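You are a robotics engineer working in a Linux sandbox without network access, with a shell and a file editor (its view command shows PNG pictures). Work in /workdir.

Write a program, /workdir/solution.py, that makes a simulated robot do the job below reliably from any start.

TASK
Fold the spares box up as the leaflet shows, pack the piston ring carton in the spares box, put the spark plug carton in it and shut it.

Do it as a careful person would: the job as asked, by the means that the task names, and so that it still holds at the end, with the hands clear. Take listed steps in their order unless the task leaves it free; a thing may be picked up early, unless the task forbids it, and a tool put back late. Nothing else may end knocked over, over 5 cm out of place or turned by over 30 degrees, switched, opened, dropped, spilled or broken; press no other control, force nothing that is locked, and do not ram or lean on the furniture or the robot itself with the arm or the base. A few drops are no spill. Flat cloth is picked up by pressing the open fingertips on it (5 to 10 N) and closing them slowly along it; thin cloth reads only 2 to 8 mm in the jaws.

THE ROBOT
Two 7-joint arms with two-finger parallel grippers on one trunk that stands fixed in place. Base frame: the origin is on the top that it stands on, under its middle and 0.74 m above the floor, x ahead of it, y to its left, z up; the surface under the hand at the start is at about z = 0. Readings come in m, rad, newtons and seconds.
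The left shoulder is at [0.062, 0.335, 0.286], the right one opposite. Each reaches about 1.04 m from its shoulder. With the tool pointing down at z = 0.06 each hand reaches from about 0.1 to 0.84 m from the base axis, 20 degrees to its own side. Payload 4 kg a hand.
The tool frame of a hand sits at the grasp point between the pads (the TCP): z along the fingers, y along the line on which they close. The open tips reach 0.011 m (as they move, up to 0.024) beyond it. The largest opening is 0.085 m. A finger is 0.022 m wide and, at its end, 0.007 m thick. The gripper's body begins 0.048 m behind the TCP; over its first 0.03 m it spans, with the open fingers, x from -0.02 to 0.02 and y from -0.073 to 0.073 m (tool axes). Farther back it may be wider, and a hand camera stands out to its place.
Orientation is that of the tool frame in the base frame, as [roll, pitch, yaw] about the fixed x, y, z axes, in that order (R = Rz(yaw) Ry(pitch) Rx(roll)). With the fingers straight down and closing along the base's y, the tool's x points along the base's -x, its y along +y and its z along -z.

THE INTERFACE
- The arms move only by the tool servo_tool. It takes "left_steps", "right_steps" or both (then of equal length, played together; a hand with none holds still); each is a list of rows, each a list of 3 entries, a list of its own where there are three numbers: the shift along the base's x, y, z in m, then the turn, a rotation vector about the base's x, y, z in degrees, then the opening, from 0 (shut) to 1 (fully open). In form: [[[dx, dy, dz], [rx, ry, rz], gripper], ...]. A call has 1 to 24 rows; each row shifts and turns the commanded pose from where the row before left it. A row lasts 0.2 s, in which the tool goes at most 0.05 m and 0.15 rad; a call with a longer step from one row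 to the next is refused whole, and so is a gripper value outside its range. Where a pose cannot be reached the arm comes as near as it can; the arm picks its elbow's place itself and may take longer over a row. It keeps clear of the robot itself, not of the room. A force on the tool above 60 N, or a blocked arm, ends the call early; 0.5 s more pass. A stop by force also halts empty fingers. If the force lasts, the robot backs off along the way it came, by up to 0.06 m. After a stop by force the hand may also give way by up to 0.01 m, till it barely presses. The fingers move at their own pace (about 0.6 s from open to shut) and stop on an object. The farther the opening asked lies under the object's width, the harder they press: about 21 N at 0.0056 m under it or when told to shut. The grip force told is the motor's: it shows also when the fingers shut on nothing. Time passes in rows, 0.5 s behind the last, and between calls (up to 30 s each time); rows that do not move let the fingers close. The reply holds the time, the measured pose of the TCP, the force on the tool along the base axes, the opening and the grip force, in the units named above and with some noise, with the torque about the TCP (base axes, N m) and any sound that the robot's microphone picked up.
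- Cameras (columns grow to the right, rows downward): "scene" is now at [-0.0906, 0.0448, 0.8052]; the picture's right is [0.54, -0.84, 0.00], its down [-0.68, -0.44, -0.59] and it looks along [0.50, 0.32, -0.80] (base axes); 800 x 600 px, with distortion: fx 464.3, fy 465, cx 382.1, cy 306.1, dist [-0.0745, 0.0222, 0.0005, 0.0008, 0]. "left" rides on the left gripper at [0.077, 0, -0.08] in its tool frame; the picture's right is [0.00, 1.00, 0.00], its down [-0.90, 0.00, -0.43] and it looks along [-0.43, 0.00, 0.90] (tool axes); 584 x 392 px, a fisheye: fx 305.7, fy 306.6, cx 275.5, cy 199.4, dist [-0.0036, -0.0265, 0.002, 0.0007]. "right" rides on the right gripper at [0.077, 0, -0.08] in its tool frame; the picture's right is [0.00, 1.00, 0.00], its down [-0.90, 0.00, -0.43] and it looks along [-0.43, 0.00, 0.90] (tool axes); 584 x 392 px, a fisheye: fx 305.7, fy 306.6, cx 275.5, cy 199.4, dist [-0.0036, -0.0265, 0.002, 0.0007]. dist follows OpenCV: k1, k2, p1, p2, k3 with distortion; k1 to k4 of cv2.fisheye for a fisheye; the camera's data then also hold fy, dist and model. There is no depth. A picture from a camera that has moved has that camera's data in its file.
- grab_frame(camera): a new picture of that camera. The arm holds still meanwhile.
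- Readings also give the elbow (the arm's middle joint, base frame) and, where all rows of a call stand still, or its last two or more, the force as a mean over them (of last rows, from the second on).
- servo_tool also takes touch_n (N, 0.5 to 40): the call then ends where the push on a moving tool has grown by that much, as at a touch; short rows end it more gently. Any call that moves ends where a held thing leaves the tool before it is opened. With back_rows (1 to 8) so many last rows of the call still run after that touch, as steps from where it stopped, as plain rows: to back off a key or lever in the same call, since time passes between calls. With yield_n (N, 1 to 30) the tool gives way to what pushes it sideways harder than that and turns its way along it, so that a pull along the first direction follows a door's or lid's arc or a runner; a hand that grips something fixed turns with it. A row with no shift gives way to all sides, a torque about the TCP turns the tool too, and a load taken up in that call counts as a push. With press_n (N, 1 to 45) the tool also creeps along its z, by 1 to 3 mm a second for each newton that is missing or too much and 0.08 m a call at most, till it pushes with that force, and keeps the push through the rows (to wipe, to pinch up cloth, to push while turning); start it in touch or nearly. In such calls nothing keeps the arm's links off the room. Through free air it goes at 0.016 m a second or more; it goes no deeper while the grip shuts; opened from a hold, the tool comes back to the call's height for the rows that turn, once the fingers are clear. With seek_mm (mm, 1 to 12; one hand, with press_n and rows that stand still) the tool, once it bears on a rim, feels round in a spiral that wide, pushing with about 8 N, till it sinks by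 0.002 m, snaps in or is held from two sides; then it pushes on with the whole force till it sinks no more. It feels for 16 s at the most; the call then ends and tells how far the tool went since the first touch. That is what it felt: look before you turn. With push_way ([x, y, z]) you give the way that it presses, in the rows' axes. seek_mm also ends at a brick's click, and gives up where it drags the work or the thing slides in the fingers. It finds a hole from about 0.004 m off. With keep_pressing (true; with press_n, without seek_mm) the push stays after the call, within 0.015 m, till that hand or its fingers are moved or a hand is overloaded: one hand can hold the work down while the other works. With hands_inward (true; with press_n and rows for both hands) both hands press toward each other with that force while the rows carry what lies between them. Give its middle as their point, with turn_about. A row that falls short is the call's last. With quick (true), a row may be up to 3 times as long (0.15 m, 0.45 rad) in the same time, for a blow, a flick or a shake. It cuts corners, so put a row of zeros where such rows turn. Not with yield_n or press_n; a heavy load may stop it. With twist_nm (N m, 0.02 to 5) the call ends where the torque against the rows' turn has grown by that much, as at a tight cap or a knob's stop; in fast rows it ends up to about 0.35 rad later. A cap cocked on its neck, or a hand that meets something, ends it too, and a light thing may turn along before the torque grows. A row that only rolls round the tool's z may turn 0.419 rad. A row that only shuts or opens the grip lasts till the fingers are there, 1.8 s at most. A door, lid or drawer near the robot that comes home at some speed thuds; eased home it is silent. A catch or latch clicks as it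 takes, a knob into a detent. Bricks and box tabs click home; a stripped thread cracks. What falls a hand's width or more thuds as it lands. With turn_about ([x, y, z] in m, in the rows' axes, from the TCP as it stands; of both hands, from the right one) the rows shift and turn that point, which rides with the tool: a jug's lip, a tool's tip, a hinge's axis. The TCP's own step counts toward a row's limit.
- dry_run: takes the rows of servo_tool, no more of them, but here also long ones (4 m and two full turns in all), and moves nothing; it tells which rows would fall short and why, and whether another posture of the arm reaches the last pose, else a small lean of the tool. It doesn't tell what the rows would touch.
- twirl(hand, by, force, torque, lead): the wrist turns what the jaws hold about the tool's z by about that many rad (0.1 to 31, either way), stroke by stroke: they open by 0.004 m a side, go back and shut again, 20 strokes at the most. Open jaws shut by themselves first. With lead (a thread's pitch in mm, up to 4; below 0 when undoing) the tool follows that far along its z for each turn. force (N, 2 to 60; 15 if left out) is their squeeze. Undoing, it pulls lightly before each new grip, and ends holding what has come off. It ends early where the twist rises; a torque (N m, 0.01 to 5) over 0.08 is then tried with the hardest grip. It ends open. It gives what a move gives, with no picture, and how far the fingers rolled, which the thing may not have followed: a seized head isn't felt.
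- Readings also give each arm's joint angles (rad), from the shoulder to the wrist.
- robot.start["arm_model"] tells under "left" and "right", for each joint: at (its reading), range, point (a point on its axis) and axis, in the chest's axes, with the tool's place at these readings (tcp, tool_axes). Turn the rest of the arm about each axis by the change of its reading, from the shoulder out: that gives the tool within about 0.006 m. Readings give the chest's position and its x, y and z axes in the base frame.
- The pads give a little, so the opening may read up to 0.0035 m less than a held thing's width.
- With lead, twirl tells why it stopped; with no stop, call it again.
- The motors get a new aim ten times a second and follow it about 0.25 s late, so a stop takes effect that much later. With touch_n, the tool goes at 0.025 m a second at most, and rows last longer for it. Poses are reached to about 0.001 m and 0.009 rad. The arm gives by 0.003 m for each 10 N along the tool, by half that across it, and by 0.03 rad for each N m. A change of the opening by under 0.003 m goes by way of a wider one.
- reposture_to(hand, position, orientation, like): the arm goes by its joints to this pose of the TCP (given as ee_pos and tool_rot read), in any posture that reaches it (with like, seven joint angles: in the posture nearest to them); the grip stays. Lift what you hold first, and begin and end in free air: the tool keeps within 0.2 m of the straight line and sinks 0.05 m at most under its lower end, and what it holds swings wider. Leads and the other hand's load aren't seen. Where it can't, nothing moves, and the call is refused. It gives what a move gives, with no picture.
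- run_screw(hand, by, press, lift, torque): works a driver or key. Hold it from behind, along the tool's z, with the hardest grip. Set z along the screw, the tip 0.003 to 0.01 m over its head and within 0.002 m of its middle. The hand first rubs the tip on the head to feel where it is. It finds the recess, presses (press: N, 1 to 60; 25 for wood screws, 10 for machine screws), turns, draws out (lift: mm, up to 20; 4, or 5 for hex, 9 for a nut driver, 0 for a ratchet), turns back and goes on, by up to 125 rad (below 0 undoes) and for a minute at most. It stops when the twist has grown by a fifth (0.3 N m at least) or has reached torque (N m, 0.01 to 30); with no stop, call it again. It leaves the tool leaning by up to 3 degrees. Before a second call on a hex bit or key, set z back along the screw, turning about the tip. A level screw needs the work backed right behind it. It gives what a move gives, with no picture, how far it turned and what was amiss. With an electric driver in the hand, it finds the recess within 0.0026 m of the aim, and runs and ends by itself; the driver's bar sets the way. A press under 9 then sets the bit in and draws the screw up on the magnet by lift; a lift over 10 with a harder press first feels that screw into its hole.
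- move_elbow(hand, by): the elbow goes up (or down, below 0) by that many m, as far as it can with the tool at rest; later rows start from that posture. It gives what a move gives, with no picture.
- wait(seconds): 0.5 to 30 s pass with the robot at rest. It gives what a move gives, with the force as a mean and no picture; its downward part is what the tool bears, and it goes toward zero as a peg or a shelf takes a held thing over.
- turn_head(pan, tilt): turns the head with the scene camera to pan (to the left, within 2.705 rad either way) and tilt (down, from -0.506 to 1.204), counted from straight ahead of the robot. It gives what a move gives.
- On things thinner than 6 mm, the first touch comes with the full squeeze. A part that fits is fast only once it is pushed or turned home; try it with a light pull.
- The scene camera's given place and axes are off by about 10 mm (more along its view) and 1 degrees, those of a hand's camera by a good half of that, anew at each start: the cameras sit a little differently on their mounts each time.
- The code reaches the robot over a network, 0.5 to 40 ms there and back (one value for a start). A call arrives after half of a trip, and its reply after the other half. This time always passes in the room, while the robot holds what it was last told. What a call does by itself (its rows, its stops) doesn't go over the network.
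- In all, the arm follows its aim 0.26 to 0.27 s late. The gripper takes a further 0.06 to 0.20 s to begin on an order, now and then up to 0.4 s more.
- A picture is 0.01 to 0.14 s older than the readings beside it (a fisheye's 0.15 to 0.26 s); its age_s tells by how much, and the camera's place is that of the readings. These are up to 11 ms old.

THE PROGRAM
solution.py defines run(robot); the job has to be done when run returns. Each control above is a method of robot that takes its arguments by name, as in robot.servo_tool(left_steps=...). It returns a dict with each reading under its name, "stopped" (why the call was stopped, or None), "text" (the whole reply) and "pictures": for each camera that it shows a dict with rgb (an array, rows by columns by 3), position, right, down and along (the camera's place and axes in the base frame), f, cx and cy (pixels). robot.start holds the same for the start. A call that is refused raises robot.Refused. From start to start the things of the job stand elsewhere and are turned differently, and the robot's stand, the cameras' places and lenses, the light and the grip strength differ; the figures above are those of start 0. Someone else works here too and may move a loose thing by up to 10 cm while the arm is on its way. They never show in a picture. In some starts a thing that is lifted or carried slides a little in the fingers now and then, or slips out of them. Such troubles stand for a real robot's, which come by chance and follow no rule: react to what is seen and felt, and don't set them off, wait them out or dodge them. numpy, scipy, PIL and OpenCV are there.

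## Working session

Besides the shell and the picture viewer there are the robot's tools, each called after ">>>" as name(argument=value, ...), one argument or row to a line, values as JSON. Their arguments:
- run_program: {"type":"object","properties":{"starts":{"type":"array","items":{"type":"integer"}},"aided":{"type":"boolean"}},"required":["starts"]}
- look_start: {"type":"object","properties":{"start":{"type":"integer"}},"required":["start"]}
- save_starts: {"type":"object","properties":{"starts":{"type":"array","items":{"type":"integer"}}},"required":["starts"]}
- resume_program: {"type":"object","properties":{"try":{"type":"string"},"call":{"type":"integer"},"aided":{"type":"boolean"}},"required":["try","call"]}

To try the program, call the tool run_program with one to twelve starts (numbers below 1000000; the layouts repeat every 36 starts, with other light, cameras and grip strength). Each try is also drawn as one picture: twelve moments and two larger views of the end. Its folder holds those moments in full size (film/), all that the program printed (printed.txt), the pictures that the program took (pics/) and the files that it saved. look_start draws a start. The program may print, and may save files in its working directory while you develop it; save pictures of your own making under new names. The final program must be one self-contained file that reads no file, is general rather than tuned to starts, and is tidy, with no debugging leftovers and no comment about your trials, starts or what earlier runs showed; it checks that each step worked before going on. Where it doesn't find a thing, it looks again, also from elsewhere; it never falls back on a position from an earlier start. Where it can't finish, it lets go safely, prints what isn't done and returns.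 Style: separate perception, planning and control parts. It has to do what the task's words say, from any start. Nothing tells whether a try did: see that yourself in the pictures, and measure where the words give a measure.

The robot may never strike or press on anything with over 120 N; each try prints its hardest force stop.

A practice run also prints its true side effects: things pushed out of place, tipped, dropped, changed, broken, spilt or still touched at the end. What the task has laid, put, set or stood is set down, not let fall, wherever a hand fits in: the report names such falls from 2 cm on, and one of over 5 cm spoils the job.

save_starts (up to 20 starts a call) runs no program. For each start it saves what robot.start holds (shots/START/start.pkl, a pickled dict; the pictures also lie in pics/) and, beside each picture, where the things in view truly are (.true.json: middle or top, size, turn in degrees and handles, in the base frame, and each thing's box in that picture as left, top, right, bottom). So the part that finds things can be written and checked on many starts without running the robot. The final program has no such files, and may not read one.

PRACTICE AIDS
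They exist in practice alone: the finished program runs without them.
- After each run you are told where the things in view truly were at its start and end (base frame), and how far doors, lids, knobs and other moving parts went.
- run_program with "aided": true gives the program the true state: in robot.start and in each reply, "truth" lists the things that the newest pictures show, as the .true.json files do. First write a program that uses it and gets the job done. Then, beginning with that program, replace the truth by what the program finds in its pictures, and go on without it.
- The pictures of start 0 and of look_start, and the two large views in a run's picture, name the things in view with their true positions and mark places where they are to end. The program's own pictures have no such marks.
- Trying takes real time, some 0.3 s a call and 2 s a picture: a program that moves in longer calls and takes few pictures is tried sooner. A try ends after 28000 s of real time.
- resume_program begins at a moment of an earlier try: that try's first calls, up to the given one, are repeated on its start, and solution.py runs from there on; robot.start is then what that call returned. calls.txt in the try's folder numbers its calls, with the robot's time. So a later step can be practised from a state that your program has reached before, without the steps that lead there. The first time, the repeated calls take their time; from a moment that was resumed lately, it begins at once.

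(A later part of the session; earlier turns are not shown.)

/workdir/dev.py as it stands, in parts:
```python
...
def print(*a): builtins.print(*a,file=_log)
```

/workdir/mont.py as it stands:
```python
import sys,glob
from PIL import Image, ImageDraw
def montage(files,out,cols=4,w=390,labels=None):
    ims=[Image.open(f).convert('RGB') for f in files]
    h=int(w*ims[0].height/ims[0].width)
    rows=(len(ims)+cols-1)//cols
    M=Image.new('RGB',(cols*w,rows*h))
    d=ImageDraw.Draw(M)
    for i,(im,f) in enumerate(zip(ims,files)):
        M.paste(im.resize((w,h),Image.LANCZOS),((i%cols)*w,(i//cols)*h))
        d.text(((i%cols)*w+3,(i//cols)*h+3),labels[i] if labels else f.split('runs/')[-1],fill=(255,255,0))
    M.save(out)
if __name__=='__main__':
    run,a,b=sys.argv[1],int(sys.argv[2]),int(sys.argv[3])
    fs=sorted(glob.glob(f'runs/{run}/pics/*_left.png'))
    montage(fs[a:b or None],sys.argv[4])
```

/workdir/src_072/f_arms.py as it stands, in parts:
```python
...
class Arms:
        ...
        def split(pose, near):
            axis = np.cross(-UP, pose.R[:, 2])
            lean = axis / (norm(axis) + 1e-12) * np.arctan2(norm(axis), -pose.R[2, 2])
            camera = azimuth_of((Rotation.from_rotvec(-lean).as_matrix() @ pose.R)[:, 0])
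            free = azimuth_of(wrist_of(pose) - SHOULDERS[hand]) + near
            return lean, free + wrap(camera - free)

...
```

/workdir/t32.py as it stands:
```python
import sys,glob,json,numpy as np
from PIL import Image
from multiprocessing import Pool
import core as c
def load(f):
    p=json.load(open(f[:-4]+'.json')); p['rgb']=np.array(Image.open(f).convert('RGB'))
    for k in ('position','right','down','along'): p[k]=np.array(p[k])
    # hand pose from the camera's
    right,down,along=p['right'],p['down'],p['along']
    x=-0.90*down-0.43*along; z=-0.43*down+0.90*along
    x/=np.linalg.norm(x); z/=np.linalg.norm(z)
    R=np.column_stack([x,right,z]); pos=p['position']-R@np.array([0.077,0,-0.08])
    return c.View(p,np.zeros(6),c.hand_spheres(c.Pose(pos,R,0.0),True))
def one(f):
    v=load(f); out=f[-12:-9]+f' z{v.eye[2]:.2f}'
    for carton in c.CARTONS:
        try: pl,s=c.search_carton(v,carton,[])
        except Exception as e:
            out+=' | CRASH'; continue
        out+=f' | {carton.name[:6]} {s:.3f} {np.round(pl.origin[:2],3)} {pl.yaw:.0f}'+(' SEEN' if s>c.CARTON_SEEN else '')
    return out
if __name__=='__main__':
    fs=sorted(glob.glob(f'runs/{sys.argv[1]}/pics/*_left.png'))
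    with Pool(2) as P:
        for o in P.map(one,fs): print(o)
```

View /tmp/m.png

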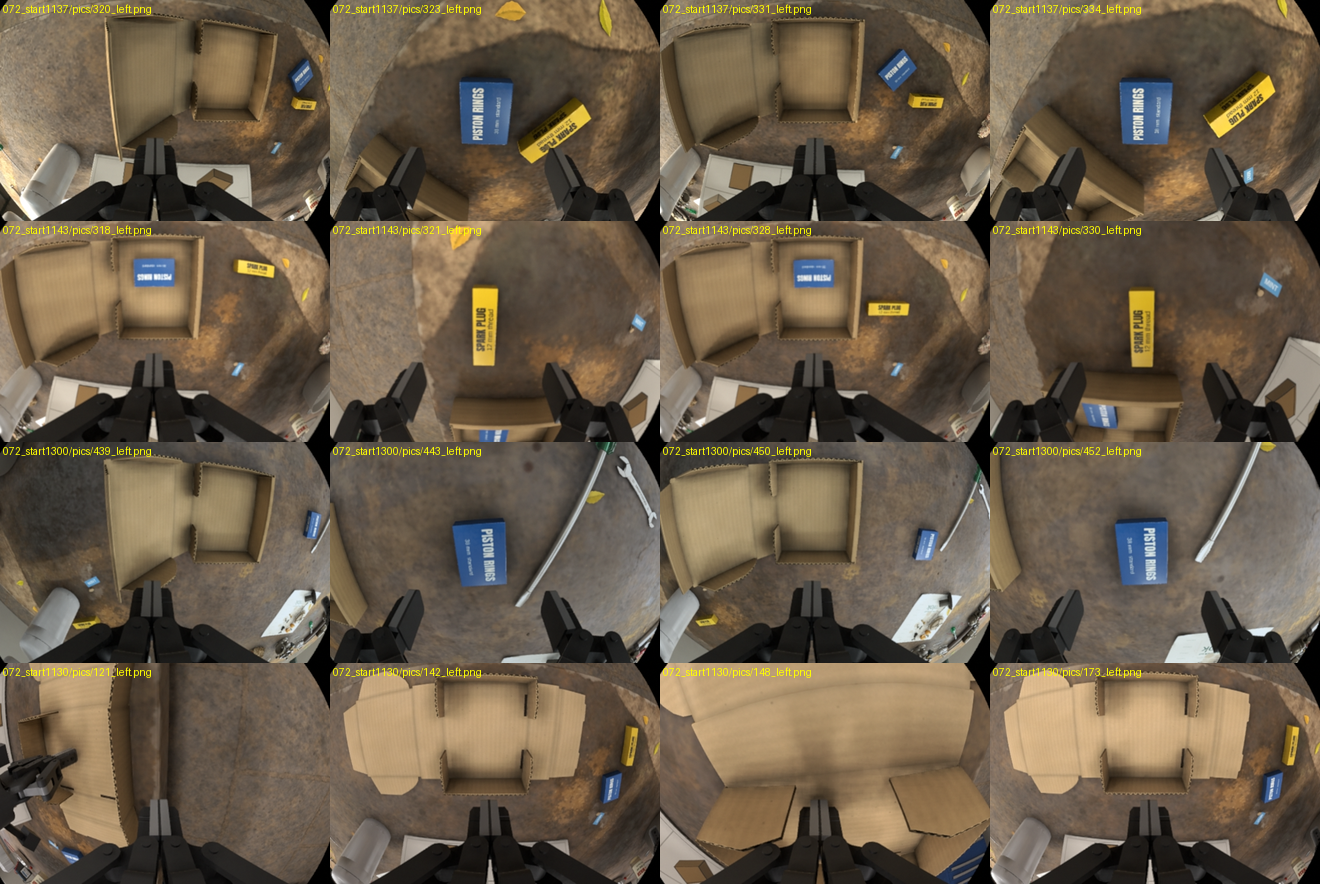

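```bash
cd /workdir; python3 - <<'E'
import glob,sys
sys.path.insert(0,'/workdir')
from mont import montage
def show(run,back,count):
    L=[l.split() for l in open(f'/workdir/runs/{run}/calls.txt')]
    g=[i for i,l in enumerate(L) if l[3]=='grab_frame']; a,b=g[back],g[back+count]
    print(run,' '.join('G' if L[i][3]=='grab_frame' else ('R' if L[i][3][0]=='r' else '')+f'{float(L[i][1])-float(L[i-1][1]):.1f}' for i in range(a,b+1)))
show('072_start1137',-9,4); show('072_start1143',-6,4); show('072_start1300',-13,4); show('070_start1109',-6,4); show('070_start1112',-9,4)
p='/workdir/runs/072_start1264/pics/'
montage([p+'003_scene.png',p+'040_scene.png'],'/tmp/m.png',cols=2,w=480)
E
python3 t32.py 072_start1143 2>&1 | egrep "^(321|330)"; python3 t32.py 072_start1137 2>&1 | egrep "^(323|334)"; python3 t32.py 072_start1300 2>&1 | egrep "^(443|452)"
```

```text
072_start1137 G 1.8 3.3 0.7 1.8 0.7 3.0 2.8 G 3.5 G 1.8 3.4 1.7 3.6 G 4.0 1.7 1.4 4.5 G
072_start1143 G 1.8 3.2 1.5 3.1 0.7 5.0 G 4.5 G 1.8 3.1 1.7 2.5 G 3.6 1.7 1.4 4.5 G
072_start1300 G 1.8 3.4 1.7 0.8 3.2 3.6 G 3.8 G 1.8 3.3 1.8 4.5 G 3.8 1.6 1.3 4.6 G
070_start1109 G 1.8 3.1 1.8 0.7 3.1 5.0 G 5.1 G 1.7 3.4 1.7 2.9 G 3.8 1.9 1.3 4.6 G
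070_start1112 G 1.8 3.1 1.8 3.4 0.7 2.2 0.7 4.6 G 5.0 G 1.8 3.2 1.5 1.7 G 3.9 1.6 1.3 4.6 G
321 z0.18 | piston 0.040 [ 0.528 -0.092] 126 | spark  0.225 [0.682 0.121] 135 SEEN
330 z0.18 | piston 0.047 [ 0.525 -0.09 ] 300 | spark  0.196 [0.587 0.097] 137 SEEN
323 z0.17 | piston 0.221 [0.663 0.092] 0 SEEN | spark  0.223 [0.644 0.01 ] 135 SEEN
334 z0.18 | piston 0.225 [0.624 0.119] 182 SEEN | spark  0.253 [0.644 0.009] 135 SEEN
443 z0.18 | piston 0.271 [0.702 0.034] 45 SEEN | spark  0.047 [ 0.804 -0.035] 198
452 z0.18 | piston 0.272 [0.642 0.002] 45 SEEN | spark  0.035 [ 0.797 -0.038] 198
```

View /tmp/m.png

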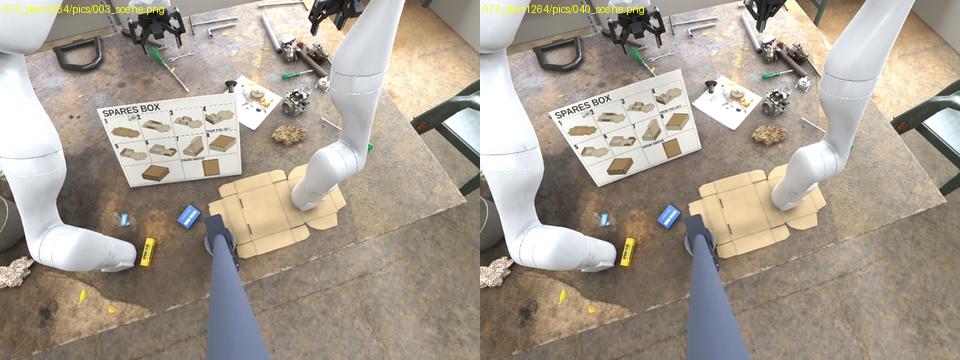

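```bash
cd /workdir; cmp solution.py runs/072_start1144/solution.py && echo "identical to the tested file"; grep -nE "open\(|pickle|truth|\.json|print\(" solution.py; sed -n 1,22p solution.py
```

```text
identical to the tested file
115:def footprint(place, length, width):
210:        foot = footprint(self.frame, self.DEPTH, self.WIDTH)
251:    return footprint(place, carton.size[0] + 2 * margin, carton.size[1] + 2 * margin)
915:        return footprint(place.moved(-0.06), 0.46, 0.2)
947:        return np.mean(np.minimum(clutter(footprint(place, Leaflet.DEPTH + 0.05, Leaflet.WIDTH + 0.05)), 0.4) ** 4)
967:    return footprint(place, 0.03, carton.size[1] + 2 * (FINGER_ROOM + 0.014))
1994:            print(f"Stopped, because {trouble}. Not done: {', '.join(name for name, _ in stages[index:])}.")
1996:    print("The spares box is folded, packed and shut.")
"""Fold the spares box up from its flat blank, pack the two cartons in it and shut it.

Perception fits a model of the blank, with all its folds, to the pictures.  Planning says where the
hands go and where things may be put.  Control moves the arms and feels what they meet.  The job
goes through the leaflet's steps, and looks at the outcome of each before it goes on.

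Lengths are in metres, angles in degrees.  The box has a frame of its own: u points from the lid
to the front wall, v to the left of u, z up.  The "far" parts lie at +v, the "near" ones at -v.
"""
import re
from collections import namedtuple
from contextlib import suppress
from functools import partial
from itertools import product, takewhile

import cv2
import numpy as np
from scipy.spatial.transform import Rotation

# ========================================================================================= geometry

UP = np.array([0.0, 0.0, 1.0])
```

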